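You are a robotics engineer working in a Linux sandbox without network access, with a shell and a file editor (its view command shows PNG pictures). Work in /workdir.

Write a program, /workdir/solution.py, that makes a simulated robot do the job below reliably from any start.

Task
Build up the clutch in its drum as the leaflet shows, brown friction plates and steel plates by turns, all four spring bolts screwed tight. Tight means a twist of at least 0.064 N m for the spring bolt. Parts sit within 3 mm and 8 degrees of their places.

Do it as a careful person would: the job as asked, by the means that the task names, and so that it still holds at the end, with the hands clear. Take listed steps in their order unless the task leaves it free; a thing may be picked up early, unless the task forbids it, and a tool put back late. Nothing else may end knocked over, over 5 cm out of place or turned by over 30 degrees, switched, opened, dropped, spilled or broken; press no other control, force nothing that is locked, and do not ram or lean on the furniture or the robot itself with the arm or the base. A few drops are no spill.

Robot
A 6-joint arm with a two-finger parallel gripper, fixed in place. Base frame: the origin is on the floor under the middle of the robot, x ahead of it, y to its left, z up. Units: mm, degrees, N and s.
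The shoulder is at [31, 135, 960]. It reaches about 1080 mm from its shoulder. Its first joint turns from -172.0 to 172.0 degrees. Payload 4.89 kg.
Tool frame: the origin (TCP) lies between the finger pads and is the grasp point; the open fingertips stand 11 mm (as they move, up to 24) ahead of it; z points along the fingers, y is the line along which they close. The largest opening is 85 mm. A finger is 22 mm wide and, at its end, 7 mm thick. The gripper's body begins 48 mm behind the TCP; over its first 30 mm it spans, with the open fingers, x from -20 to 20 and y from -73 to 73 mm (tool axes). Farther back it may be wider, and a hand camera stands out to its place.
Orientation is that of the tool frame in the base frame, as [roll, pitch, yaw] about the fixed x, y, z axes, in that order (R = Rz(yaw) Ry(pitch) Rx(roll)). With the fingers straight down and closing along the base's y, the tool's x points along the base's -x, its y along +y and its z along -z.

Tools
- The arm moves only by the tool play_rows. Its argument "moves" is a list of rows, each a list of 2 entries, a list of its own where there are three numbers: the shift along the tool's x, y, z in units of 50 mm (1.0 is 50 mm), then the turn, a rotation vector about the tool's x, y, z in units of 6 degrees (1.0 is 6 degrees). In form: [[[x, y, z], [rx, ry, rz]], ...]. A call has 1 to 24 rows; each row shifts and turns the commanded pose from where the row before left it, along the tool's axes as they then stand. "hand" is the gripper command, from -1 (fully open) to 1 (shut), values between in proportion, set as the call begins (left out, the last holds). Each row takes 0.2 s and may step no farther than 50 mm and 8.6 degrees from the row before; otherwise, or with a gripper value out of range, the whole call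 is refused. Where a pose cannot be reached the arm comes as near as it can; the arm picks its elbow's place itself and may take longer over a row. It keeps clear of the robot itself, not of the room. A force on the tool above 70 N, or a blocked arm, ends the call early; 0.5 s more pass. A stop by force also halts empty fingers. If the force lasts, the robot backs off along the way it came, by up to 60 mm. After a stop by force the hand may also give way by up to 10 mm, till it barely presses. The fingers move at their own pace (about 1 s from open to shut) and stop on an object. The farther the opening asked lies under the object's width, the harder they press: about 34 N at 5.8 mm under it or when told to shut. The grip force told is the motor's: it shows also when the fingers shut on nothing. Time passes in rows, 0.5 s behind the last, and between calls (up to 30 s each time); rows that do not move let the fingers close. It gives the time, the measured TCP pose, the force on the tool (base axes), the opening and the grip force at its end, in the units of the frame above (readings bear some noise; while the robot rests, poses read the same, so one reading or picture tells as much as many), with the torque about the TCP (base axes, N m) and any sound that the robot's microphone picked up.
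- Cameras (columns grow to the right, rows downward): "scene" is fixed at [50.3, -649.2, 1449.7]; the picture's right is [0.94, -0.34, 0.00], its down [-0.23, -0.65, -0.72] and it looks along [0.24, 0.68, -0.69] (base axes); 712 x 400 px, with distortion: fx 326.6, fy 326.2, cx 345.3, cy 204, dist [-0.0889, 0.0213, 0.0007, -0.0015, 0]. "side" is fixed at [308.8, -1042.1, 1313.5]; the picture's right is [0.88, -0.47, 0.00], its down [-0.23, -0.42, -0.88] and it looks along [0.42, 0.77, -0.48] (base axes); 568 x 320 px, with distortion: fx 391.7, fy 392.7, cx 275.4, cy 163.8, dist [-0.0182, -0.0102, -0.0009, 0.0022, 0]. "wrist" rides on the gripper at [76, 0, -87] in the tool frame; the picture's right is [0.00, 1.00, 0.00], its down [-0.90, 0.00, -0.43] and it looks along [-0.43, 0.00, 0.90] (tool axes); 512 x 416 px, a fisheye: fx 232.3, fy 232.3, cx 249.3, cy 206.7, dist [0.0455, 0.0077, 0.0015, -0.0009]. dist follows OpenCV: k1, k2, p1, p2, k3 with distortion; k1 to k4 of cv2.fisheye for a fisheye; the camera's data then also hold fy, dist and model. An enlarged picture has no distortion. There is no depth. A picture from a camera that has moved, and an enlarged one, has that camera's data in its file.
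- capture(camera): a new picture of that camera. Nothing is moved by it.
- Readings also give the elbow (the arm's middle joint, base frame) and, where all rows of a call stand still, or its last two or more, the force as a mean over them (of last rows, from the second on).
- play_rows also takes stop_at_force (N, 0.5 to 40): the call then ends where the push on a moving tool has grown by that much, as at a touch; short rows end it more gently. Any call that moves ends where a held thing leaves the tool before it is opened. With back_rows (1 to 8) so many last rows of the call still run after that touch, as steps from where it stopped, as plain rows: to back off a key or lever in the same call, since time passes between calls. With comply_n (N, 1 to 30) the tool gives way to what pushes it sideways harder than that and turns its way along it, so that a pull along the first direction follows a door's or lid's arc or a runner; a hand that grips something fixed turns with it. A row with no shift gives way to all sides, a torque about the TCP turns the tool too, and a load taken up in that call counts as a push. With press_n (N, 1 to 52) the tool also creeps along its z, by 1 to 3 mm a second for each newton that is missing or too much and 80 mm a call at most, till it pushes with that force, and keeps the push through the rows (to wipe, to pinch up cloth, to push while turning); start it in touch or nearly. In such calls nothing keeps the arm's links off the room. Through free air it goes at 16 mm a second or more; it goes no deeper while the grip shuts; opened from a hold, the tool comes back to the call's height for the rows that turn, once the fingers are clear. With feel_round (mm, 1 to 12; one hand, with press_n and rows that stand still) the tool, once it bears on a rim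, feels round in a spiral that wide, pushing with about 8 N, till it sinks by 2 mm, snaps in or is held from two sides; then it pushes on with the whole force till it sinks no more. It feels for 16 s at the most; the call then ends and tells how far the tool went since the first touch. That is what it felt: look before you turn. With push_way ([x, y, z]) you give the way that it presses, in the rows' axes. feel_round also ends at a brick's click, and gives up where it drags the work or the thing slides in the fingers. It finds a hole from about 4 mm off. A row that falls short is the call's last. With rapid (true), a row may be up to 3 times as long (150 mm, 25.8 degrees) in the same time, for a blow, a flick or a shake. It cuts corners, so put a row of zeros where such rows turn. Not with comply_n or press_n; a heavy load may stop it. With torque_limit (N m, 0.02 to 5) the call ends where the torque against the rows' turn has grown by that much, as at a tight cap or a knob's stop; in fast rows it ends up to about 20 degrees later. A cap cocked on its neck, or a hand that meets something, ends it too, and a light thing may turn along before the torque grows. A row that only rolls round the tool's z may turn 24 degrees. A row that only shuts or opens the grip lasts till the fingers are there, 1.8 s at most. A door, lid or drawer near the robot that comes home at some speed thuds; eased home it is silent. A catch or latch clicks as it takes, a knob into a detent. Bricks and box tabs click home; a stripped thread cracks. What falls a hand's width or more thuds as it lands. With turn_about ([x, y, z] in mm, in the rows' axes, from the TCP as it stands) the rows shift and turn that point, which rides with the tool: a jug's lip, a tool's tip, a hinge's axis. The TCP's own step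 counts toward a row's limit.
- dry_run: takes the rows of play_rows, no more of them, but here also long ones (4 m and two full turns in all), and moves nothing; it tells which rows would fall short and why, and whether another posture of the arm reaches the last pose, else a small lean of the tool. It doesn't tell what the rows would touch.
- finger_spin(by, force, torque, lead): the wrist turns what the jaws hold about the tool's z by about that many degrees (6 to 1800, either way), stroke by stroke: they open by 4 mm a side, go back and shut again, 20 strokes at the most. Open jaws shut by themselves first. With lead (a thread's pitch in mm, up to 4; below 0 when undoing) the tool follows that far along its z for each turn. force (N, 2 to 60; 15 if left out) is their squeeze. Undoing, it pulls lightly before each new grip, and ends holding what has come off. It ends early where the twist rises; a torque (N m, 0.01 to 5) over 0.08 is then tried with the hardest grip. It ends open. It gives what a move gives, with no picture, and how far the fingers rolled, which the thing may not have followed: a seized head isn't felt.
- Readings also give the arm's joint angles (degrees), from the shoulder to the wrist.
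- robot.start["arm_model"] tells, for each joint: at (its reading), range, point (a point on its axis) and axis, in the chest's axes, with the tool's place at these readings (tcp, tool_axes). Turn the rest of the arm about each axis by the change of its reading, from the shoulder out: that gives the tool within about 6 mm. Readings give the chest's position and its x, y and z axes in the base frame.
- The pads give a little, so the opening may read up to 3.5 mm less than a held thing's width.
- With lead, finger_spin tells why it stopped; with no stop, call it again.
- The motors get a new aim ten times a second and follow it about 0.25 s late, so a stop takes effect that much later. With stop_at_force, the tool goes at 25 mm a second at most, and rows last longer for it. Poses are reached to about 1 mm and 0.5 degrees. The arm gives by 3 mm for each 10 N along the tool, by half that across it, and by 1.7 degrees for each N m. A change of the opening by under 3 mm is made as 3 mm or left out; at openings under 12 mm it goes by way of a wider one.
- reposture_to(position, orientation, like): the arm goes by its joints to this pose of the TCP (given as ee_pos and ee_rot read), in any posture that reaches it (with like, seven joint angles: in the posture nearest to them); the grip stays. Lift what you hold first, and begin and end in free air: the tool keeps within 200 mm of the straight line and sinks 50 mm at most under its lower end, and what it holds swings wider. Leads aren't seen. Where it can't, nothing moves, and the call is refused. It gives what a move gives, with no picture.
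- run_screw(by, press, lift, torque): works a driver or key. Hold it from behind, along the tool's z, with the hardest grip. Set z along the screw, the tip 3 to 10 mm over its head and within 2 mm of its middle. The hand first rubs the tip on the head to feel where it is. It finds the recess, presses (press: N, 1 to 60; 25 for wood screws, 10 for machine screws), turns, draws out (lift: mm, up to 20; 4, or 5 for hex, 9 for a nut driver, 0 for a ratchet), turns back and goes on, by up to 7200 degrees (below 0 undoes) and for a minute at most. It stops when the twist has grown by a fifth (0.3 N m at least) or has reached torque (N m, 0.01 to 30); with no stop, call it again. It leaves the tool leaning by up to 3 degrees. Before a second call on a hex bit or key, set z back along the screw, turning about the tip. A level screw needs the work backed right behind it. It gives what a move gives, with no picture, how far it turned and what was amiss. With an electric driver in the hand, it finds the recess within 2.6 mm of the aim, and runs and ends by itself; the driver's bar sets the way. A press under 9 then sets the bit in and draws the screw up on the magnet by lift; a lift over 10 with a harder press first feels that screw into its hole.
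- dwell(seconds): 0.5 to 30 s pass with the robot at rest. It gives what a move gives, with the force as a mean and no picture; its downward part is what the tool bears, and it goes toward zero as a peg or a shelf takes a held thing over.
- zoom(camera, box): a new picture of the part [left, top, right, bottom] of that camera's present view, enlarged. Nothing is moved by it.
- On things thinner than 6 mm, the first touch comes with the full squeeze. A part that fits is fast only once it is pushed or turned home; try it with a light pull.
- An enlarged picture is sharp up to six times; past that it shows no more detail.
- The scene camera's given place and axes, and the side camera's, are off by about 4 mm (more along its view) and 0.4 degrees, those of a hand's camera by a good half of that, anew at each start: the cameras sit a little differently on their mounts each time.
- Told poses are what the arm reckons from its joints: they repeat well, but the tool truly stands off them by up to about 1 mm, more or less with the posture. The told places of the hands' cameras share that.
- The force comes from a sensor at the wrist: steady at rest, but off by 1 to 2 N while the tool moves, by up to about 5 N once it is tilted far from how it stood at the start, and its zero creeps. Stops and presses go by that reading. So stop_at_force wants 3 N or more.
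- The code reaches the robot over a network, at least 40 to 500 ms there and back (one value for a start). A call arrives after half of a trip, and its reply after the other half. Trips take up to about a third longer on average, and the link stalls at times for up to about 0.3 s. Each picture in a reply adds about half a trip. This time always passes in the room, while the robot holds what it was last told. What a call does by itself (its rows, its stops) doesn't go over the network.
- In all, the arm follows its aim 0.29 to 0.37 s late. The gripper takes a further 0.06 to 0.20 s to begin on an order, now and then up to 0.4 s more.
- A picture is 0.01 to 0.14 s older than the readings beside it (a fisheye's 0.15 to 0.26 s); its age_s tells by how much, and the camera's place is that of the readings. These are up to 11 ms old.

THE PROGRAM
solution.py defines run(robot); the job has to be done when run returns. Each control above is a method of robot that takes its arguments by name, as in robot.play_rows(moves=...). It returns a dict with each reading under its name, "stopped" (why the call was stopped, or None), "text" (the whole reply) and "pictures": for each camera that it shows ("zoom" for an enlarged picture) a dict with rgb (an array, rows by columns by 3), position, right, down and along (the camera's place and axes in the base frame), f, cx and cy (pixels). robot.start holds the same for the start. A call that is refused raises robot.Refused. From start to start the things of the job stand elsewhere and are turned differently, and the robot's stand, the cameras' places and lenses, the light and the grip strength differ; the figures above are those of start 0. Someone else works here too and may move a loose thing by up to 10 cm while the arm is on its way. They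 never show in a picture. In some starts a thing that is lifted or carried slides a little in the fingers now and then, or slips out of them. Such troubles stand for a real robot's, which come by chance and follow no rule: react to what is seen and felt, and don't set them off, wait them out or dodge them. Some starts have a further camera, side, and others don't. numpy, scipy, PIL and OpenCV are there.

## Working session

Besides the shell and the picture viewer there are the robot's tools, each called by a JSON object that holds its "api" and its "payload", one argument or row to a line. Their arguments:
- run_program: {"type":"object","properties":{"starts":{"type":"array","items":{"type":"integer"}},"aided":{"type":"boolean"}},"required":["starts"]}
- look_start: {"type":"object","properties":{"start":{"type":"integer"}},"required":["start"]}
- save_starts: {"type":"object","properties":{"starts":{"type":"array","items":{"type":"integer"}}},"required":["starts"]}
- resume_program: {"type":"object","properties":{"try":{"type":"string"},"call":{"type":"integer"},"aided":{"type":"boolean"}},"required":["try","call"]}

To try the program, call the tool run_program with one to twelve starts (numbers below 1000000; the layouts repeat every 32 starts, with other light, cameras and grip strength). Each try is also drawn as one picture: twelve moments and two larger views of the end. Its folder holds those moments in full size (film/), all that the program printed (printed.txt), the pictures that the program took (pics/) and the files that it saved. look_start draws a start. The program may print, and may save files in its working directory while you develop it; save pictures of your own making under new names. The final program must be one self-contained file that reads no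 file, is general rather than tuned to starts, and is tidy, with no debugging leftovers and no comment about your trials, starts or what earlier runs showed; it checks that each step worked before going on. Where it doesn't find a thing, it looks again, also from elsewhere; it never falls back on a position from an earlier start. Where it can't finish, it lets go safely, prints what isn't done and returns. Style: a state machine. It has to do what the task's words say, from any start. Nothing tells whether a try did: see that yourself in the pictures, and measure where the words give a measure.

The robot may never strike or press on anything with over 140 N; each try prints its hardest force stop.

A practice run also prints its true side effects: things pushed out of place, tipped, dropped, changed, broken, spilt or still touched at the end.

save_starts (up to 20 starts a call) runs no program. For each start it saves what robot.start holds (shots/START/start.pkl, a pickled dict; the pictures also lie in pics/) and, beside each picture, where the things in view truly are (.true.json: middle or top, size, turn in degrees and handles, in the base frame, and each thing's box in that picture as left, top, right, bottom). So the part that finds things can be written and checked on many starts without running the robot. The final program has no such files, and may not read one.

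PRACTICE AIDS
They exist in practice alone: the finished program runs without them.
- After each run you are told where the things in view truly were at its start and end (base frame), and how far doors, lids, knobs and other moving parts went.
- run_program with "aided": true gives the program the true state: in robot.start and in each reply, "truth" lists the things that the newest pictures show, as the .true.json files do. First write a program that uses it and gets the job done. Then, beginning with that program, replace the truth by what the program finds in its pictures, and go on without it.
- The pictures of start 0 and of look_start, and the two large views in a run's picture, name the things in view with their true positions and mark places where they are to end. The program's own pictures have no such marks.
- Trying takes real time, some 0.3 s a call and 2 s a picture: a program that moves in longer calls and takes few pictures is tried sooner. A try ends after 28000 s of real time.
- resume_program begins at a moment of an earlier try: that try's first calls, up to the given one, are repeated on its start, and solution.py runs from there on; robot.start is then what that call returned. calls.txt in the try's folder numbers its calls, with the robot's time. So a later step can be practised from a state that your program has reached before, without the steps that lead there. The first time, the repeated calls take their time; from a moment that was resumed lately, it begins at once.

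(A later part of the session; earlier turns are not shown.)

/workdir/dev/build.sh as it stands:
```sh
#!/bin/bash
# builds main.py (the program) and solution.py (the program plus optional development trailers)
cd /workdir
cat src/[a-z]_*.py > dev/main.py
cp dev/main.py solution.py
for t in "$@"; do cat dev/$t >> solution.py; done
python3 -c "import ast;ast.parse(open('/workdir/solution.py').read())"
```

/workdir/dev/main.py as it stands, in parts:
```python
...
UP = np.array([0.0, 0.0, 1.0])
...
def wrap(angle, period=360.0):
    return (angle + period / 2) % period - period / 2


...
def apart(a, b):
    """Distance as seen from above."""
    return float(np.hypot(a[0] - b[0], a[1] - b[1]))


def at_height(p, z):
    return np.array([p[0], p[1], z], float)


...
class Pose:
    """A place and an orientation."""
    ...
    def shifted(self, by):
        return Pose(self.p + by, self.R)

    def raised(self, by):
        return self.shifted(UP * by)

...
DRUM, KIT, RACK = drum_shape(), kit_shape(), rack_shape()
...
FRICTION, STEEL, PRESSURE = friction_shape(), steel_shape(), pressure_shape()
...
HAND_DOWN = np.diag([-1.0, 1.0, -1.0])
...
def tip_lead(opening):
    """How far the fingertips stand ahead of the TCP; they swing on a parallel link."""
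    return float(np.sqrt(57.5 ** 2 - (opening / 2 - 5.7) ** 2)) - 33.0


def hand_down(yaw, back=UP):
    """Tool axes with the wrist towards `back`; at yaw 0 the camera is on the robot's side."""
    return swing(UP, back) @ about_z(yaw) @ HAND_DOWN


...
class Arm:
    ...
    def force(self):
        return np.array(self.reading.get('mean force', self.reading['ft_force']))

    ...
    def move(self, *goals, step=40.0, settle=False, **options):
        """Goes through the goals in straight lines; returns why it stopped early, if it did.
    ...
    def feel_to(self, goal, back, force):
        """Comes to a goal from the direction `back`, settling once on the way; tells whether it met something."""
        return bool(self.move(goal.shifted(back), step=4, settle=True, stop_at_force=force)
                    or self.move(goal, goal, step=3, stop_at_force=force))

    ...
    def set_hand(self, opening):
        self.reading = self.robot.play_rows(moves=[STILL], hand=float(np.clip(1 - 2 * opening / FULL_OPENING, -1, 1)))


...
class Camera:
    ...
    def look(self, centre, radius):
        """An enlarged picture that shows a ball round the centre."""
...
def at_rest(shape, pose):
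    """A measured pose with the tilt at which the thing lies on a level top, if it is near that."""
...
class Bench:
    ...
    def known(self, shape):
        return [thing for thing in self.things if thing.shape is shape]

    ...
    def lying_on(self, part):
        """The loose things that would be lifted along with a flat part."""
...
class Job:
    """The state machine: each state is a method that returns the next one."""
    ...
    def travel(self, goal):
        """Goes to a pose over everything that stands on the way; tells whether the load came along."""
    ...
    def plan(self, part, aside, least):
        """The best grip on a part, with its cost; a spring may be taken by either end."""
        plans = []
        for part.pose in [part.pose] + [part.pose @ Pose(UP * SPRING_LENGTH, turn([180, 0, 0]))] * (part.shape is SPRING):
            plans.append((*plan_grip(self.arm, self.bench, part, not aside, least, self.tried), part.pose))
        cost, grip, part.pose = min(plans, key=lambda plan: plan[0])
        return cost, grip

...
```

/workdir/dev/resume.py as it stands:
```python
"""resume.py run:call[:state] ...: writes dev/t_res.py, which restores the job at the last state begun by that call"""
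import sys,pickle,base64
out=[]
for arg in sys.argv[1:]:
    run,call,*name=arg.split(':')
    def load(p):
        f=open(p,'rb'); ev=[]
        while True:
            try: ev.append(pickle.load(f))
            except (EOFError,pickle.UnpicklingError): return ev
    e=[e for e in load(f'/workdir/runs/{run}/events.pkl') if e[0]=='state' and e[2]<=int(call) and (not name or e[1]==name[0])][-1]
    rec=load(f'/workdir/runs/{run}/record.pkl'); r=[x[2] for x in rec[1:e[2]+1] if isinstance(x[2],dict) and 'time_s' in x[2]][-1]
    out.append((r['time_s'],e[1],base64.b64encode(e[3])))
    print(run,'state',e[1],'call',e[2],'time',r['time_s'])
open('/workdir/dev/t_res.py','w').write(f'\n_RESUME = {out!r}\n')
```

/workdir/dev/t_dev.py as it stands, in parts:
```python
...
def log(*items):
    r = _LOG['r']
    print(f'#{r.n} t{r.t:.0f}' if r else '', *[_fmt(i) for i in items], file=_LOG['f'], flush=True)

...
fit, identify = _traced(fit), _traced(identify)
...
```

```bash
cd /workdir && cat > dev/t_exp.py <<'E'

def _exp(self):
    arm, bench = self.arm, self.bench
    for shape, width, holds in ((FRICTION, 73.3, (78, 76.5)), (STEEL, 66.8, (72,))):
        part = min((t for t in bench.loose if t.shape is shape and not bench.lying_on(t)), key=lambda t: apart(t.middle, arm.shoulder))
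        _, grip = self.plan(part, False, 0.8)
        tool = part.pose @ grip.tool
        R = hand_down(Pose(R=tool.R @ HAND_DOWN).yaw)
        arm.set_hand(width - 5)
        self.travel(Pose(part.pose.p + UP * 85, R))
        part.pose = at_rest(shape, fit(shape, part.pose, [self.camera.look(part.middle, 80)], [2, 2, 2, 2, 2, 3], 3.0)[0])
        arm.feel_to(Pose(part.pose.p + UP * (tip_lead(arm.opening) - 12), R), UP * 18, 4)
        floor = arm.pose.p[2] - tip_lead(arm.opening)
        log('EXP', shape, 'board', floor, 'underside', part.pose.p[2], arm.force)
        arm.move(arm.aim.raised(25), settle=True)
        for hold in holds:
            for below in (-0.5, 0.5, 1.5, 2.5, 3.5, 4.5, 5.5, 6.5) if hold != 76.5 else (0.5, 2.5, 4.5):
                goal = Pose(at_height(part.pose.p, floor + 8 - below + tip_lead(width)), R)
                arm.feel_to(goal, UP * 18, 5)
                z0, f0 = arm.pose.p[2], arm.force[2]
                arm.set_hand(hold)
                a = (floor + 8 + tip_lead(width) - z0, 'rise', arm.pose.p[2] - z0, 'f', arm.force[2] - f0, arm.opening, bool(arm.reading['stopped']))
                z1 = arm.pose.p[2]
                arm.move(arm.aim.raised(22), step=8)
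                arm.move(arm.aim.raised(30), arm.aim.raised(30).shifted([-40, 0, 0]), arm.aim.raised(30), settle=True)
                guess = part.pose.raised(arm.pose.p[2] - z1)
                pose, share = fit(shape, guess, [self.camera.look(guess.p, 75)], [2, 2, 2, 2, 2, 3], 3.0)
                log('EXP', hold, below, a, 'held', pose.p[2] - guess.p[2], pose.tilt, share)
                arm.move(goal.raised(15), goal.raised(1), step=6)
                arm.set_hand(width - 5)
                arm.move(arm.aim.raised(70), settle=True)
                pose, share = fit(shape, part.pose, [self.camera.look(part.middle, 80)], [2, 2, 0.01, 0.01, 0.01, 3], 3.0)
                part.pose = pose
Job.choose = _exp
E
grep -m1 "choose <friction" runs/035_start271/log.txt; python3 dev/resume.py 035_start271:75:choose && dev/build.sh t_dev.py t_res.py t_exp.py
```

```text
#74 t142 choose <friction [680.8 187.9 759.7] y12 t0.6> False 2.04
035_start271 state choose call 74 time 142.1
```

{"api": "resume_program", "payload": {
  "try": "035_start271",
  "call": 74
}}

```text
start 271: the program ran to its end; ended at 469 s after 203 calls; force stops 0; side effects: none; picture: runs/036_start271/film.png
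truly, at the start (base frame, mm): bronze thrust washer middle [590.0, -259.0, 758.0], turned -82.0 degrees; clutch hub middle [660.0, -137.0, 765.0], turned -96.0 degrees; brown friction plate middle [681.0, 188.0, 759.0], turned -78.0 degrees; steel plate middle [842.0, -471.0, 758.0], turned -83.0 degrees; brown friction plate middle [711.0, 41.0, 759.0], turned -68.0 degrees; steel plate middle [840.0, -621.0, 758.0], turned -70.0 degrees; brown friction plate middle [838.0, 220.0, 759.0], turned -58.0 degrees; steel plate middle [680.0, -619.0, 758.0], turned -56.0 degrees; brown friction plate middle [868.0, 73.0, 759.0], turned -48.0 degrees; pressure plate middle [734.0, -477.0, 765.0], turned 10.0 degrees; blue clutch spring middle [679.0, -247.0, 760.0], turned -82.0 degrees; blue clutch spring middle [727.0, -296.0, 753.0], turned -78.0 degrees; blue clutch spring middle [872.0, -320.0, 751.0], turned -160.0 degrees; blue clutch spring middle [646.0, -342.0, 760.0], turned -82.0 degrees; spring bolt middle [634.0, -253.0, 765.0], turned -82.0 degrees; spring bolt middle [640.0, -297.0, 765.0], turned -82.0 degrees
truly, at the end (base frame, mm): bronze thrust washer middle [820.0, -215.0, 781.0], turned -53.0 degrees; clutch hub middle [820.0, -215.0, 807.0], turned -90.0 degrees; brown friction plate middle [681.0, 182.0, 759.0], turned -77.0 degrees; steel plate middle [842.0, -471.0, 758.0], turned -83.0 degrees; brown friction plate middle [711.0, 41.0, 759.0], turned -68.0 degrees; steel plate middle [840.0, -621.0, 758.0], turned -70.0 degrees; brown friction plate middle [838.0, 220.0, 759.0], turned -58.0 degrees; steel plate middle [681.0, -616.0, 758.0], turned -55.0 degrees; brown friction plate middle [868.0, 73.0, 759.0], turned -48.0 degrees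; pressure plate middle [734.0, -477.0, 765.0], turned 10.0 degrees; blue clutch spring middle [679.0, -247.0, 760.0], turned -82.0 degrees; blue clutch spring middle [727.0, -296.0, 753.0], turned -78.0 degrees; blue clutch spring middle [872.0, -320.0, 751.0], turned -160.0 degrees; blue clutch spring middle [646.0, -342.0, 760.0], turned -82.0 degrees; spring bolt middle [634.0, -253.0, 765.0], turned -82.0 degrees; spring bolt middle [640.0, -297.0, 765.0], turned -82.0 degrees
```

```bash
cd /workdir && grep -v identify runs/036_start271/log.txt | cut -d' ' -f3- | cut -c1-135 | head -60
```

```text
EXP friction board 753.79 underside 758.55 [0.2 0.5 0.9]
EXP 78 -0.50 (-0.45, rise, 0.10, f, -0.16, 78.40, False) held -1.51 2.71 0.10
EXP 78 0.50 (0.25, rise, 0.00, f, 0.11, 78.10, False) held -0.08 1.47 0.07
EXP 78 1.50 (1.75, rise, 0.00, f, 0.36, 78.10, False) held 1.35 1.44 0.09
EXP 78 2.50 (2.75, rise, 0.00, f, -0.05, 78.10, False) held 2.91 1.16 0.11
EXP 78 3.50 (3.15, rise, 0.00, f, 0.26, 78.10, False) held 2.51 0.68 0.10
EXP 78 4.50 (4.05, rise, 0.20, f, 0.21, 78.10, False) held 1.54 0.93 0.12
EXP 78 5.50 (5.85, rise, -0.20, f, -0.14, 77.50, False) held 0.35 0.05 0.70
EXP 78 6.50 (6.55, rise, -0.20, f, -0.14, 77.50, False) held 0.04 0.11 0.72
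EXP 76.50 0.50 (0.35, rise, 0.10, f, -0.09, 76.30, False) held -0.82 1.51 0.11
EXP 76.50 2.50 (2.25, rise, 0.00, f, 0.18, 76.30, False) held 0.64 0.86 0.09
EXP 76.50 4.50 (4.85, rise, 0.60, f, 1.23, 77.20, False) held 0.18 1.72 0.10
EXP steel board 752.64 underside 756.54 [0.2 -0.1 0.6]
EXP 72 -0.50 (-0.37, rise, 0.00, f, -0.03, 72.50, False) held 0.81 1.20 0.10
EXP 72 0.50 (0.53, rise, 0.00, f, -0.13, 72.50, False) held -0.74 1.37 0.10
EXP 72 1.50 (2.63, rise, 0.00, f, 0.16, 72.50, False) held -0.47 1.41 0.09
EXP 72 2.50 (1.83, rise, 0.00, f, -0.32, 71.90, False) held 0.22 0.49 0.08
EXP 72 3.50 (3.73, rise, 0.10, f, 0.56, 71.90, False) held -0.55 1.61 0.07
EXP 72 4.50 (4.03, rise, 0.40, f, 0.62, 72.50, False) held -0.68 0.87 0.08
EXP 72 5.50 (5.93, rise, 0.10, f, -0.54, 71.90, False) held 1.37 1.19 0.72
EXP 72 6.50 (6.33, rise, -0.30, f, -0.49, 71.60, False) held 1.35 0.30 0.92
cpu 4.63
```

```bash
cd /workdir && cat > dev/t_exp.py <<'E'

def _exp(self):
    arm, bench = self.arm, self.bench
    for shape, width, hold in ((FRICTION, 73.3, 78), (STEEL, 66.8, 72)):
        part = min((t for t in bench.loose if t.shape is shape and not bench.lying_on(t)), key=lambda t: apart(t.middle, arm.shoulder))
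        rack = min(bench.known(RACK), key=lambda t: apart(t.middle, part.middle))
        yaw = wrap(rack.pose.yaw, 180)
        if shape is STEEL: yaw += wrap(part.pose.yaw - yaw, 30)
        R = hand_down(yaw)
        arm.set_hand(width - 9)
        self.travel(Pose(part.pose.p + UP * 85, R))
        for room, below in [(9, 1), (9, 2), (9, 3), (9, 4), (9, 5), (9, 6), (5, 2), (5, 3), (5, 4), (5, 5)]:
            arm.set_hand(width - room)
            part.pose = at_rest(shape, fit(shape, part.pose, [self.camera.look(part.middle, 80)], [2, 2, 2, 2, 2, 3], 3.0)[0])
            goal = Pose(at_height(part.pose.p, 757 - below + tip_lead(width)), R)
            s = arm.feel_to(goal, UP * 18, 5)
            z0, f0 = arm.pose.p[2], arm.force[2]
            arm.set_hand(hold)
            a = (s, 757 + tip_lead(width) - z0, f0, 'rise', arm.pose.p[2] - z0, 'f', arm.force[2] - f0, arm.opening, bool(arm.reading['stopped']))
            arm.move(arm.aim.raised(22), step=8)
            arm.move(arm.aim.raised(30), arm.aim.raised(30).shifted([-40, 0, 0]), arm.aim.raised(30), settle=True)
            guess = Pose(arm.pose.p - UP * (tip_lead(width) - 2), part.pose.R)
            pose, share = fit(shape, guess, [self.camera.look(guess.p, 75)], [2, 2, 2, 2, 2, 3], 3.0)
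            log('EXP', f'{part.pose.p[2]:.1f}', room, below, a, 'held', pose.p[2] - guess.p[2] + 2, pose.tilt, share)
            arm.move(goal.raised(15), Pose(at_height(goal.p, 756 + tip_lead(width)), R), step=6)
            arm.set_hand(width - 5)
            arm.move(arm.aim.raised(70), settle=True)
Job.choose = _exp
E
dev/build.sh t_dev.py t_res.py t_exp.py
```

```text
(no output)
```

{"api": "resume_program", "payload": {
  "try": "035_start271",
  "call": 74
}}

```text
start 271: the program ran to its end; ended at 497 s after 224 calls; force stops 0; side effects: none; picture: runs/037_start271/film.png
truly, at the start (base frame, mm): bronze thrust washer middle [590.0, -259.0, 758.0], turned -82.0 degrees; clutch hub middle [660.0, -137.0, 765.0], turned -96.0 degrees; brown friction plate middle [681.0, 188.0, 759.0], turned -78.0 degrees; steel plate middle [842.0, -471.0, 758.0], turned -83.0 degrees; brown friction plate middle [711.0, 41.0, 759.0], turned -68.0 degrees; steel plate middle [840.0, -621.0, 758.0], turned -70.0 degrees; brown friction plate middle [838.0, 220.0, 759.0], turned -58.0 degrees; steel plate middle [680.0, -619.0, 758.0], turned -56.0 degrees; brown friction plate middle [868.0, 73.0, 759.0], turned -48.0 degrees; pressure plate middle [734.0, -477.0, 765.0], turned 10.0 degrees; blue clutch spring middle [679.0, -247.0, 760.0], turned -82.0 degrees; blue clutch spring middle [727.0, -296.0, 753.0], turned -78.0 degrees; blue clutch spring middle [872.0, -320.0, 751.0], turned -160.0 degrees; blue clutch spring middle [646.0, -342.0, 760.0], turned -82.0 degrees; spring bolt middle [634.0, -253.0, 765.0], turned -82.0 degrees; spring bolt middle [640.0, -297.0, 765.0], turned -82.0 degrees
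truly, at the end (base frame, mm): clutch hub middle [820.0, -215.0, 807.0], turned -90.0 degrees; brown friction plate middle [683.0, 180.0, 759.0], turned -79.0 degrees; steel plate middle [842.0, -471.0, 758.0], turned -83.0 degrees; brown friction plate middle [711.0, 41.0, 759.0], turned -68.0 degrees; steel plate middle [840.0, -621.0, 758.0], turned -70.0 degrees; brown friction plate middle [838.0, 220.0, 759.0], turned -58.0 degrees; steel plate middle [684.0, -627.0, 758.0], turned -55.0 degrees; brown friction plate middle [868.0, 73.0, 759.0], turned -48.0 degrees; pressure plate middle [734.0, -477.0, 765.0], turned 10.0 degrees; blue clutch spring middle [679.0, -247.0, 760.0], turned -82.0 degrees; blue clutch spring middle [727.0, -296.0, 753.0], turned -78.0 degrees; blue clutch spring middle [872.0, -320.0, 751.0], turned -160.0 degrees; blue clutch spring middle [646.0, -342.0, 760.0], turned -82.0 degrees; spring bolt middle [634.0, -253.0, 765.0], turned -82.0 degrees; spring bolt middle [640.0, -297.0, 765.0], turned -82.0 degrees; spring bolt middle [595.0, -303.0, 765.0], turned -82.0 degrees
```

```bash
cd /workdir && grep -v identify runs/037_start271/log.txt | cut -d' ' -f3- | cut -c1-135 | head -60
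```

```text
EXP 758.6 9 1 (False, 1.36, 0.20, rise, -0.10, f, -0.29, 78.10, False) held 3.62 0.40 0.67
EXP 758.8 9 2 (False, 2.06, 0.30, rise, 0.00, f, -0.03, 78.10, False) held 3.37 0.12 0.69
EXP 758.8 9 3 (False, 2.86, 0.00, rise, -0.10, f, 0.00, 78.40, False) held 3.96 0.23 0.67
EXP 758.7 9 4 (False, 3.36, 2.40, rise, -1.00, f, -1.68, 78.10, False) held 4.91 0.57 0.65
EXP 758.6 9 5 (False, 4.06, 3.60, rise, -0.30, f, -2.00, 78.70, False) held 5.46 0.09 0.71
EXP 758.9 9 6 (True, 3.56, 0.50, rise, 0.20, f, 0.09, 78.40, False) held 4.52 0.14 0.68
EXP 758.9 5 2 (False, 1.66, 2.30, rise, -0.40, f, -1.56, 78.10, False) held 4.82 0.38 0.66
EXP 758.8 5 3 (False, 1.66, 2.20, rise, -1.20, f, -2.03, 78.10, False) held 4.63 1.15 0.63
EXP 758.7 5 4 (True, 1.66, 0.80, rise, -0.10, f, -1.07, 78.10, False) held 4.34 0.79 0.67
EXP 758.7 5 5 (True, 1.86, 0.20, rise, -0.10, f, -0.49, 77.50, False) held 4.92 0.58 0.69
EXP 756.5 9 1 (False, 0.89, 0.50, rise, 0.50, f, 0.57, 72.50, False) held 1.85 1.41 0.14
EXP 756.5 9 2 (False, 1.69, 1.40, rise, -0.50, f, -1.59, 72.50, False) held 3.77 0.55 0.91
EXP 756.5 9 3 (False, 2.29, 2.60, rise, -1.70, f, -2.13, 72.50, False) held 4.40 1.17 0.68
EXP 756.6 9 4 (False, 2.59, 2.70, rise, -2.00, f, -2.17, 71.90, False) held 4.71 0.98 0.71
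EXP 756.5 9 5 (True, 2.39, 0.80, rise, -0.20, f, -0.87, 71.90, False) held 3.69 0.22 0.92
EXP 756.5 9 6 (True, 2.39, 1.00, rise, -0.20, f, -0.74, 71.90, False) held 3.83 0.23 0.92
EXP 756.5 5 2 (False, 2.99, 0.30, rise, -0.30, f, -0.36, 71.60, False) held 3.87 0.27 0.90
EXP 756.5 5 3 (False, 3.09, 0.20, rise, -0.30, f, -0.72, 71.60, False) held 4.33 0.28 0.91
EXP 756.5 5 4 (False, 3.09, 3.00, rise, -0.90, f, -2.48, 72.80, False) held 4.81 1.20 0.70
EXP 756.6 5 5 (False, 3.19, 3.20, rise, -2.10, f, -2.77, 72.50, False) held 4.74 1.19 0.69
cpu 2.98
```

```bash
cd /workdir; ls; wc -l src/*; cat dev/build.sh; ls dev
```

```text
dev
pics
runs
shots
solution.py
src
start0
  122 src/a_geometry.py
  255 src/b_shapes.py
  159 src/c_arm.py
  320 src/d_vision.py
  150 src/e_bench.py
  194 src/f_grips.py
  627 src/g_job.py
 1827 total
#!/bin/bash
# builds main.py (the program) and solution.py (the program plus optional development trailers)
cd /workdir
cat src/[a-z]_*.py > dev/main.py
cp dev/main.py solution.py
for t in "$@"; do cat dev/$t >> solution.py; done
python3 -c "import ast;ast.parse(open('/workdir/solution.py').read())"
__pycache__
build.sh
chk.py
ef.py
geo.py
lg.sh
lib.py
m0.npy
m1.py
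m2.py
m3.py
m4.py
m5.py
main.py
odd.py
off.py
rb.py
replay.py
resume.py
slips.py
sub.py
t_dev.py
t_exp.py
t_quick.py
t_res.py
t_short.py
t_stop.py
t_surv.py
t_survey.py
t_tmp.py
tile.py
```

```bash
cd /workdir; cat src/a_geometry.py src/b_shapes.py src/c_arm.py
```

```text
"""Builds up a multi-plate clutch in its drum.

Order of the leaflet: thrust washer, hub, four friction plates and three steel
plates by turns, pressure plate, four springs, four spring bolts.

Every part is found by fitting a model of its edges to pictures of the wrist
camera, is measured again in the hand, and is checked where it was put.
Lengths are in mm and angles in degrees.
"""
import contextlib
import functools
import itertools

import cv2
import numpy as np
from scipy.spatial import ConvexHull
from scipy.spatial.transform import Rotation

UP = np.array([0.0, 0.0, 1.0])


# ---------------------------------------------------------------- geometry

def unit(v):
    return v / np.maximum(np.linalg.norm(v, axis=-1, keepdims=True), 1e-9)


def turn(vector):
    """Rotation matrix of a rotation vector."""
    return cv2.Rodrigues(np.radians(np.asarray(vector, float)))[0]


def turn_vector(matrix):
    return Rotation.from_matrix(matrix).as_rotvec(degrees=True)


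def about_z(angle):
    return turn([0, 0, angle])


def heading(angle):
    return about_z(angle)[:, 0]


def bearing(v):
    return float(np.degrees(np.arctan2(v[1], v[0])))


def wrap(angle, period=360.0):
    return (angle + period / 2) % period - period / 2


def between(a, b):
    return float(np.degrees(np.arctan2(np.linalg.norm(np.cross(a, b)), a @ b)))


def swing(a, b):
    """The least rotation that takes direction a to direction b."""
    axis = np.cross(a, b)
    if np.linalg.norm(axis) < 1e-9:
        axis = np.cross(a, [1.0, 0.1, 0.0])
    return turn(unit(axis) * between(a, b))


def apart(a, b):
    """Distance as seen from above."""
    return float(np.hypot(a[0] - b[0], a[1] - b[1]))


def at_height(p, z):
    return np.array([p[0], p[1], z], float)


def grid(half, step):
    """Level shifts that fill a square."""
    steps = np.arange(-int(half / step), int(half / step) + 1) * step
    return np.stack([*np.meshgrid(steps, steps), np.zeros((len(steps),) * 2)], -1)


class Pose:
    """A place and an orientation."""

    def __init__(self, p=(0, 0, 0), R=None):
        self.p = np.array(p, float)
        self.R = np.eye(3) if R is None else np.array(R, float)

    def __matmul__(self, other):
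        return Pose(self(other.p), self.R @ other.R)

    def __call__(self, points):
        return np.asarray(points, float) @ self.R.T + self.p

    @property
    def inv(self):
        return Pose(-self.p @ self.R, self.R.T)

    @property
    def axis(self):
        return self.R[:, 2]

    @property
    def tilt(self):
        return between(self.axis, UP)

    @property
    def yaw(self):
        return bearing((swing(self.axis, UP) @ self.R)[:, 0])

    def shifted(self, by):
        return Pose(self.p + by, self.R)

    def raised(self, by):
        return self.shifted(UP * by)

    def varied(self, x):
        """Shifted by x[:3] and turned by x[3:], both in its own axes."""
        return self @ Pose(x[:3], turn(x[3:]))


def level(p, yaw=0.0):
    return Pose(p, about_z(yaw))


# ------------------------------------------------------- shapes of the parts
# An edge point is a row: place (3), direction (3), shade.  Shade 1 says that
# the face on the left of the direction is the darker one, 0 says nothing.

def arc(r, z, count, start=0.0, end=360.0, centre=(0, 0), shade=0):
    a = np.radians(start + (end - start) * (np.arange(count) + 0.5) / count)
    c, s, one = np.cos(a), np.sin(a), np.ones(count)
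    return np.c_[centre[0] + r * c, centre[1] + r * s, z * one, -s, c, 0 * one, shade * one]


def line(a, b, count, shade=0):
    a, b = np.array(a, float), np.array(b, float)
    t = (np.arange(count)[:, None] + 1.0) / (count + 1)
    return np.c_[a + (b - a) * t, np.tile([*unit(b - a), shade], (count, 1))]


def chain(corners, count, closed=False):
    corners = list(corners) + ([corners[0]] if closed else [])
    return np.vstack([line(a, b, count) for a, b in zip(corners, corners[1:])])


def band(inner, outer, z):
    """The outline of a ring, which has the ring on its left."""
    return np.vstack([arc(outer, z, 60), arc(inner, z, 50) * [1, 1, 1, -1, -1, -1, 1]])


def placed(edges, pose):
    return np.c_[pose(edges[:, :3]), edges[:, 3:6] @ pose.R.T, edges[:, 6]]


def around(count, edges, first=0.0):
    edges = np.vstack(edges)
    return np.vstack([placed(edges, level((0, 0, 0), first + 360 * i / count)) for i in range(count)])


def quad(r1, w1, r2, w2, z):
    return np.array([[r1, -w1, z], [r2, -w2, z], [r2, w2, z], [r1, w1, z]], float)


def square(half, z):
    return quad(-half, half, half, half, z)


def box(x, y, z):
    return np.array(list(itertools.product(x, y, z)), float)


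def cylinder(r, z0, z1, centre=(0, 0), sides=20):
    return np.vstack([arc(r, z, sides, centre=centre)[:, :3] for z in (z0, z1)])


def copies(count, corners, first=0.0):
    return [np.vstack(corners) @ about_z(first + 360 * i / count).T for i in range(count)]


def ring(inner, outer, z0, z1):
    sector = [arc(inner / np.cos(np.radians(15)), z, 2, -15, 45)[:, :3] for z in (z0, z1)]
    return copies(12, sector + [arc(outer, z, 3, -7.5, 37.5)[:, :3] for z in (z0, z1)])


class Shape:
    """A thing's edges, the convex lumps that make it up, and its round shafts.

    The origin is the middle of its underside.  `period` is the turn after
    which it looks the same, and `tilts` are the angles at which it comes to
    rest.  `outline` bounds a flat face that is easy to spot, by its edges or,
    if there is one, by its `tint` (weights of red, green and blue).
    """

    def __init__(self, name, edges, lumps, period=360.0, outline=None, tint=None, shafts=(), tilts=(0,)):
        self.name, self.period, self.shafts, self.tilts = name, period, shafts, tilts
        self.outline, self.tint = outline, tint
        self.edges = np.vstack(edges) if edges else np.zeros((0, 7))
        self.lumps = list(lumps)
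        self.planes = [np.unique(ConvexHull(lump).equations.round(5), axis=0) for lump in self.lumps]
        self.corners = np.vstack(self.lumps)
        self.height = self.corners[:, 2].max()
        self.middle = UP * (self.height + self.corners[:, 2].min()) / 2
        self.radius = np.linalg.norm(self.corners - self.middle, axis=1).max()

    def skin(self):
        """Points all over the surface, about 2 mm apart."""
        points = []
        for lump in self.lumps:
            for a, b, c in lump[ConvexHull(lump).simplices]:
                u, v = (np.linspace(0, 1, int(np.linalg.norm(p - a) / 2) + 2) for p in (b, c))
                u, v = (w.ravel() for w in np.meshgrid(u, v))
                points.append((a + np.outer(u, b - a) + np.outer(v, c - a))[u + v <= 1.001])
        points = np.vstack(points)
        return points[np.unique((points / 1.5).round(), axis=0, return_index=True)[1]]

    def hides(self, points, eye):
        """Which points (own axes) this thing hides from the eye."""
        hidden = np.zeros(len(points), bool)
        sight = unit(eye - points)
        if not (np.linalg.norm(np.cross(points - self.middle, sight), axis=1) < self.radius).any():
            return hidden
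        for planes in self.planes:
            rate = sight @ planes[:, :3].T
            reach = -(points @ planes[:, :3].T + planes[:, 3] + 0.2) / np.where(abs(rate) < 1e-9, 1e-9, rate)
            enter = np.where(rate < 0, reach, 0).max(1)
            hidden |= enter < np.where(rate >= 0, reach, np.inf).min(1)
        return hidden

    def gap(self, points):
        """About how near the points (own axes) come to this thing; below 0 they are inside."""
        least = 6.0
        for lump, planes in zip(self.lumps, self.planes):
            near = points[((points > lump.min(0) - least) & (points < lump.max(0) + least)).all(1)]
            if len(near):
                least = min(least, (near @ planes[:, :3].T + planes[:, 3]).max(1).min())
        return least

    def seen_from(self, eye):
        """The edge points, shaft outlines included, that show from the eye (own axes)."""
        edges = [self.edges]
        for r, z0, z1, centre, count in self.shafts:
            edges += shaft_sides(r, z0, z1, centre, count, eye)[0]
        edges = np.vstack(edges)
        return edges[~self.hides(edges[:, :3], eye)]


def shaft_sides(r, z0, z1, centre, count, eye):
    """The two lines that bound a shaft, the eye's bearing, and their angle from it."""
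    to_eye = eye[:2] - np.array(centre)
    spread = np.degrees(np.arccos(min(1.0, r / max(np.hypot(*to_eye), 1e-6))))
    feet = [r * heading(bearing(to_eye) + side * spread) + [*centre, 0] for side in (-1, 1)]
    sides = [line(feet[0] + UP * z0, feet[0] + UP * z1, count), line(feet[1] + UP * z1, feet[1] + UP * z0, count)]
    return sides, bearing(to_eye), spread


class Sleeve(Shape):
    """A round thing that is known by the outline of its colour alone."""

    def __init__(self, name, lumps, outer, bore, ends, **more):
        super().__init__(name, [], lumps, 1, **more)
        self.outer, self.bore, self.ends = outer, bore, ends

    def seen_from(self, eye):
        parts = []
        for r, shade in [(self.outer, 1), (self.bore, -1)][:2 if self.bore else 1]:
            sides, facing, spread = shaft_sides(r, *self.ends, (0, 0), int(self.height / 3), eye)
            rims = []
            for z, outward in zip(self.ends, (-shade, shade)):
                rim = arc(r, z, int(20 + r))
                front = abs(wrap(np.degrees(np.arctan2(rim[:, 1], rim[:, 0])) - facing)) < spread
                rims.append(rim[front != ((eye[2] - z) * outward > 0)])
            edges = np.vstack(rims + (sides if spread > 25 else []))
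            edges[:, 6] = -shade * np.sign((np.cross(edges[:, :3] - self.middle, edges[:, 3:6]) * (eye - edges[:, :3])).sum(1))
            parts.append(edges)
        return np.vstack(parts)


BOARD_TOP, RAIL_TOP = 9.0, 17.0
DRUM_FLOOR, DRUM_TOP, SHAFT_TOP = 40.0, 73.1, 62.0
HUB_FLANGE, HUB_WALL_TOP, POST_TOP = 4.0, 22.9, 51.0
POST_CIRCLE, POST_RADIUS, KNOB_RADIUS, KNOB_TOP = 26.0, 5.9, 10.4, 21.0
POSTS = [POST_CIRCLE * heading(45 + 90 * i) for i in range(4)]
SPRING_RADIUS, SPRING_LENGTH = 9.5, 22.0
SHANK, FLANGE_TOP, BOLT_LENGTH, FLANGE_RADIUS, HEAD_WIDTH = 12.0, 14.5, 24.0, 10.5, 12.0


def drum_shape():
    top = quad(59.2, 6.0, 64.2, 7.55, DRUM_TOP)
    neck, foot = (quad(57.25, 8.56, 63.45, 10.3, z) for z in (DRUM_TOP - 3, DRUM_FLOOR))
    finger = [chain(top[[2, 3, 0, 1]], 2), line(neck[3], neck[0], 2), line(foot[3], foot[0], 2)]
    finger += [line(a, b, 2) for a, b in zip(neck, foot)]
    finger += [line((64.2, 7.55 * s, DRUM_TOP), (64.8, 0, DRUM_TOP), 1) for s in (-1, 1)]
    shaft = [square(3.6, SHAFT_TOP), square(6, SHAFT_TOP - 3.6), square(6, DRUM_FLOOR)]
    edges = [around(12, finger, 15), chain(shaft[0], 2, True), chain(shaft[1], 3, True)]
    lumps = copies(12, [top, neck, foot], 15) + [np.vstack(shaft), cylinder(63.5, 32, DRUM_FLOOR, sides=36)]
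    lumps += [cylinder(77, 8, 32, sides=36)] + copies(4, [cylinder(5.5, 8, 12, (70, 70), 6)])
    return Shape('drum', edges, lumps, 90, chain(square(81, 7.5), 30, True), (-1, 0, 1))


def hub_shape():
    top = quad(39.4, 3.7, 42.1, 3.7, HUB_WALL_TOP)
    neck, foot = (quad(38.9, 6.2, 42.9, 7.4, z) for z in (HUB_WALL_TOP - 3, HUB_FLANGE))
    spline = [chain(top, 1), line(neck[1], foot[1], 1), line(neck[2], foot[2], 1), arc(39.4, HUB_WALL_TOP, 1, 10, 20)]
    edges = [arc(55, HUB_FLANGE, 48), arc(34.7, HUB_WALL_TOP, 36), arc(12.5, 16, 12), around(12, spline, 15),
             chain(square(6.25, 16), 3, True)]
    edges += [arc(3.1, POST_TOP - 1.1, 8, centre=post) for post in POSTS]
    lumps = copies(12, [top, neck, foot], 15) + ring(34.7, 39.4, HUB_FLANGE, HUB_WALL_TOP)
    lumps += [cylinder(POST_RADIUS, HUB_FLANGE, POST_TOP - 1.3, post, 10) for post in POSTS]
    lumps += [cylinder(55, 0, HUB_FLANGE, sides=36)]
    shafts = [(POST_RADIUS, 28, POST_TOP, post[:2], 4) for post in POSTS]
    return Shape('hub', edges, lumps, 90, arc(55, HUB_FLANGE, 120), shafts=shafts)


def friction_shape(z=3.5):
    pad = [arc(54.3, z, 2, 1.5, 13.5, shade=1), arc(45.3, z, 2, 1.5, 13.5, shade=-1)]
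    groove = [line((45.3, 0.65 * s, z), (54.3, 0.65 * s, z), 1, s) for s in (-1, 1)]
    tab = chain(quad(56, 5.9, 63.6, 5.9, z - 1), 2)
    lumps = ring(45, 55, 0, z) + copies(12, [box((55, 63.6), (-5.9, 5.9), (1, z - 1))])
    return Shape('friction plate', [around(24, pad + groove), around(12, [tab])], lumps, 30, band(45.3, 54.3, z), (1.5, -1.5, 0))


def steel_shape(z=2.0):
    tooth = quad(40.4, 3.5, 44.3, 3.5, z)
    sector = [arc(55, z, 5, 0, 30), arc(44.45, z, 3, 7, 23), line(tooth[0], tooth[3], 3),
              line(tooth[0], tooth[1], 2), line(tooth[3], tooth[2], 2)]
    lumps = ring(44.45, 55, 0, z) + copies(12, [box((40.4, 45), (-3.5, 3.5), (0, z))])
    return Shape('steel plate', [around(12, sector)], lumps, 30, arc(55, z, 120))


def pressure_shape(z=4.0):
    edges = [arc(55, z, 60), arc(8.5, KNOB_TOP, 16, shade=1), arc(4.95, KNOB_TOP, 12, shade=-1)]
    edges += [arc(6.5, z, 16, centre=post) for post in POSTS]
    lumps = [cylinder(KNOB_RADIUS, z, KNOB_TOP), cylinder(55, 0, z, sides=36)]
    return Shape('pressure plate', edges, lumps, 90, arc(55, z, 120), shafts=[(KNOB_RADIUS, z, KNOB_TOP, (0, 0), 4)])


def bolt_shape():
    top, neck, foot = (arc(width / 3 ** 0.5, z, 6)[:, :3]
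                       for width, z in ((10.8, BOLT_LENGTH), (HEAD_WIDTH, BOLT_LENGTH - 0.7), (HEAD_WIDTH, FLANGE_TOP)))
    edges = [arc(FLANGE_RADIUS, FLANGE_TOP, 32), chain((top + neck) / 2, 3, True), chain(foot, 2, True), arc(2.7, 0.2, 8)]
    edges += [line(a, b, 2) for a, b in zip(neck, foot)] + [arc(FLANGE_RADIUS, SHANK, 24)]
    shank = np.vstack([cylinder(3, 1.4, SHANK, sides=10), arc(1.8, 0, 10)[:, :3]])
    lumps = [shank, cylinder(FLANGE_RADIUS + 0.15, SHANK, FLANGE_TOP), np.vstack([top, neck, foot])]
    return Shape('bolt', edges, lumps, 60, shafts=[(3, 0, SHANK, (0, 0), 6)], tilts=(0, 54, 114, 180))


def kit_shape():
    """The small board, with the washer's bar, four bolt holders and four spring pegs."""
    edges = [chain(square(66, BOARD_TOP), 15, True)]
    lumps = [box((-66, 66), (-66, 66), (0, BOARD_TOP)), box((-49, -41), (24, 66), (BOARD_TOP, RAIL_TOP))]
    for x, y in ((-45, 0), (-45, -45), (0, 45), (0, 0)):
        edges += [chain(square(8.5, 25) + [x, y, 0], 3, True), arc(3.25, 25, 8, centre=(x, y))]
        lumps.append(box((x - 8.5, x + 8.5), (y - 8.5, y + 8.5), (BOARD_TOP, 25)))
    for centre in ((0, -45), (45, 45), (45, 0), (45, -45)):
        edges.append(arc(4.25, 16, 8, centre=centre))
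        lumps.append(cylinder(4.25, BOARD_TOP, 16, centre, 8))
    return Shape('kit board', edges, lumps, 360, chain(square(66, BOARD_TOP), 30, True), (1, 0, -1))


def rack_shape():
    """A large board on whose rails the plates lie."""
    edges, lumps = [chain(square(149, BOARD_TOP), 25, True)], [box((-149, 149), (-149, 149), (0, BOARD_TOP))]
    for x in (-108, -52, 52, 108):
        edges += [line((x + side, -145, RAIL_TOP), (x + side, 145, RAIL_TOP), 16) for side in (-3.5, 3.5)]
        lumps.append(box((x - 3.5, x + 3.5), (-145, 145), (BOARD_TOP, RAIL_TOP)))
    return Shape('rack', edges, lumps, 180, chain(square(149, BOARD_TOP), 50, True), (1, 0, -1))


DRUM, KIT, RACK = drum_shape(), kit_shape(), rack_shape()
BASE = Shape('base plate', [], [box((-81, 81), (-81, 81), (0, 8))])
KEEP_OUT = Shape('room for the leaflet', [], [box((0, 4), (-190, 190), (0, 270))])
POST = Shape('post', [arc(3.1, -1.1, 20, shade=1), arc(POST_RADIUS - 0.1, -0.9, 24)], [cylinder(POST_RADIUS - 0.2, -20, -1.3)])
HUB, BOLT = hub_shape(), bolt_shape()
FRICTION, STEEL, PRESSURE = friction_shape(), steel_shape(), pressure_shape()
WASHER = Sleeve('washer', ring(9, 19, 0, 2), 19, 9, (0.35, 1.65), outline=band(9, 19, 2), tint=(0.5, 0.5, -1))
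SPRING = Sleeve('spring', [cylinder(SPRING_RADIUS, 0, SPRING_LENGTH)], 9, 0, (1, 21.1), tilts=(0, 30, 60, 90))
ORDER = [WASHER, HUB] + [FRICTION, STEEL] * 3 + [FRICTION, PRESSURE] + [SPRING] * 4 + [BOLT] * 4

# ------------------------------------------------------------------ the arm

HAND_DOWN = np.diag([-1.0, 1.0, -1.0])
STILL = [[0, 0, 0], [0, 0, 0]]
FULL_OPENING = 85.0


def tip_lead(opening):
    """How far the fingertips stand ahead of the TCP; they swing on a parallel link."""
    return float(np.sqrt(57.5 ** 2 - (opening / 2 - 5.7) ** 2)) - 33.0


def hand_down(yaw, back=UP):
    """Tool axes with the wrist towards `back`; at yaw 0 the camera is on the robot's side."""
    return swing(UP, back) @ about_z(yaw) @ HAND_DOWN


@functools.lru_cache(None)
def hand_shape(opening):
    """The gripper, in the tool's axes."""
    y, tip = opening / 2, tip_lead(opening)
    pad = box((-11, 11), (y, y + 7), (tip, tip - 38))
    back = np.vstack([box((-9, 9), (y + 5, y + 7), (tip - 3.5,)), box((-9, 9), (y + 5, y + 13), (tip - 7, tip - 38))])
    link = np.vstack([box((-14, 14), (y + 4, y + 10), (tip - 20,)), box((-20, 20), (y + 1, y + 14), (tip - 38,)),
                      box((-20, 20), (y, y + 31), (tip - 47,)), box((-20, 20), (5, min(73, y + 48)), (-85,))])
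    body = [box((-20, 20), (-42, 42), (-60, -80)), box((-38, 38), (-42, 42), (-78, -260))]
    return Shape('hand', [], [lump * [1, side, 1] for lump in (pad, back, link) for side in (-1, 1)] + body)


CAMERA_HOUSING = Shape('camera', [], [box((35, 114), (-34, 34), (-68, -136))])


class Arm:
    """Moves the tool, keeps track of the commanded pose and knows the arm's reach."""

    def __init__(self, robot):
        self.robot = robot
        self.reading = robot.start
        self.aim = self.pose
        model = robot.start['arm_model']
        points = np.array(model['point']) + robot.start['chest position']
        pitch, wrist_axis = np.array(model['axis'][1]), np.array(model['axis'][5])
        tcp = np.array(model['tcp']) + robot.start['chest position']
        span = lambda a, b: np.linalg.norm(np.cross(points[a] - points[b], pitch))
        self.shoulder = at_height(points[0], points[1][2])
        self.side_offset = (tcp - points[0]) @ pitch
        self.stretch = span(3, 1) + span(4, 3)
        self.wrist_link = abs((points[6] - points[5]) @ wrist_axis)
        self.tool_length = (tcp - points[5]) @ self.pose.axis
        self.most_roll = np.abs(model['range'][-1]).min() - 4

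    @property
    def pose(self):
        return Pose(self.reading['ee_pos'], Rotation.from_euler('xyz', self.reading['ee_rot'], degrees=True).as_matrix())

    @property
    def opening(self):
        return self.reading['opening']

    @property
    def force(self):
        return np.array(self.reading.get('mean force', self.reading['ft_force']))

    @property
    def lost_load(self):
        return 'left the tool' in (self.reading['stopped'] or '')

    def pinches(self, width):
        return self.reading['grasp_force'] > 2.5 and -4.5 < self.opening - width < 2.5

    def outward(self, p):
        """Bearing of a place as seen from the arm's first axis."""
        return bearing(p - self.shoulder)

    def posture(self, pose):
        """Reach to spare, the last joint's angle and the two wrist points for a tool pose."""
        wrist = pose.p - self.tool_length * pose.axis
        radius = max(apart(wrist, self.shoulder), self.side_offset + 1)
        pitch = heading(self.outward(wrist) - np.degrees(np.arcsin(self.side_offset / radius)) + 90)
        link = unit(np.cross(pose.axis, pitch))
        forearm_end = wrist - self.wrist_link * link
        spare = self.stretch - np.linalg.norm(forearm_end - self.side_offset * pitch - self.shoulder)
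        roll = bearing([-pose.R[:, 0] @ link, pose.R[:, 1] @ link])
        return spare, roll, (wrist, forearm_end, forearm_end - self.side_offset * pitch)

    def reaches(self, pose, spare=4.0):
        left, roll, _ = self.posture(pose)
        return left >= spare and abs(roll) < self.most_roll

    def drawn_in(self, pose, spare=6.0):
        """The pose, brought towards the robot as far as needed to be in reach."""
        for _ in range(8):
            short = spare - self.posture(pose)[0]
            if short <= 0:
                break
            pose = pose.shifted(-(short + 0.2) * heading(self.outward(pose.p)))
        return pose

    def line_to(self, start, goal, step, angle_step=7.2):
        """Poses along a straight way; the hand never rolls through its joint's stop.

        Its lean either stays as it is or turns along with it, whichever suits the two ends better.
        """
        def split(pose):
            lean = swing(UP, -pose.axis)
            rolled = self.outward(pose.p) - self.posture(pose)[1]
            return turn_vector(lean), rolled + wrap(bearing((lean.T @ pose.R @ HAND_DOWN)[:, 0]) - rolled)
        (lean0, yaw0), (lean1, yaw1) = split(start), split(goal)
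        along = min((0.0, yaw1 - yaw0), key=lambda angle: np.linalg.norm(lean1 - about_z(angle) @ lean0))
        change = about_z(-along) @ lean1 - lean0
        rotation = np.hypot(np.linalg.norm(change), yaw1 - yaw0)
        count = int(np.ceil(max(np.linalg.norm(goal.p - start.p) / step, rotation / angle_step, 1e-6)))
        return [Pose(start.p + (goal.p - start.p) * t,
                     turn(about_z(along * t) @ (lean0 + change * t)) @ about_z(yaw0 + (yaw1 - yaw0) * t) @ HAND_DOWN)
                for t in np.arange(1, count + 1) / count]

    def move(self, *goals, step=40.0, settle=False, **options):
        """Goes through the goals in straight lines; returns why it stopped early, if it did.

        Rows are relative, so small errors add up; they are dropped wherever the arm may settle in free air.
        """
        way = [self.aim]
        for goal in goals:
            for pose in self.line_to(way[-1], goal, step):
                way += self.line_to(way[-1], self.drawn_in(pose, 1.0), 48, 8.0)
        way += [way[-1]] * 2 * settle
        while len(way) > 1:
            part, way = way[:25], way[min(24, len(way) - 1):]
            steps = [a.inv @ b for a, b in zip(part, part[1:])]
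            rows = [[(s.p / 50).round(5).tolist(), (turn_vector(s.R) / 6).round(5).tolist()] for s in steps]
            self.reading = self.robot.play_rows(moves=rows, **options)
            self.aim = part[-1]
            if self.reading['stopped']:
                self.aim = self.nearest_on(part)
                return self.reading['stopped']
        if settle:
            self.aim = self.pose
        return None

    def feel_to(self, goal, back, force):
        """Comes to a goal from the direction `back`, settling once on the way; tells whether it met something."""
        return bool(self.move(goal.shifted(back), step=4, settle=True, stop_at_force=force)
                    or self.move(goal, goal, step=3, stop_at_force=force))

    def nearest_on(self, way):
        """The pose on a way that the tool got to."""
        now = self.pose
        fine = [pose for a, b in zip(way, way[1:]) for pose in [a] + self.line_to(a, b, 0.25)]
        return min(fine, key=lambda pose: np.linalg.norm(pose.p - now.p) + np.linalg.norm(pose.R - now.R) * 40)

    def rest(self):
        """Lets the arm settle and takes its pose as the commanded one."""
        self.reading = self.robot.play_rows(moves=[STILL] * 2)
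        self.aim = self.pose

    def set_hand(self, opening):
        self.reading = self.robot.play_rows(moves=[STILL], hand=float(np.clip(1 - 2 * opening / FULL_OPENING, -1, 1)))
```

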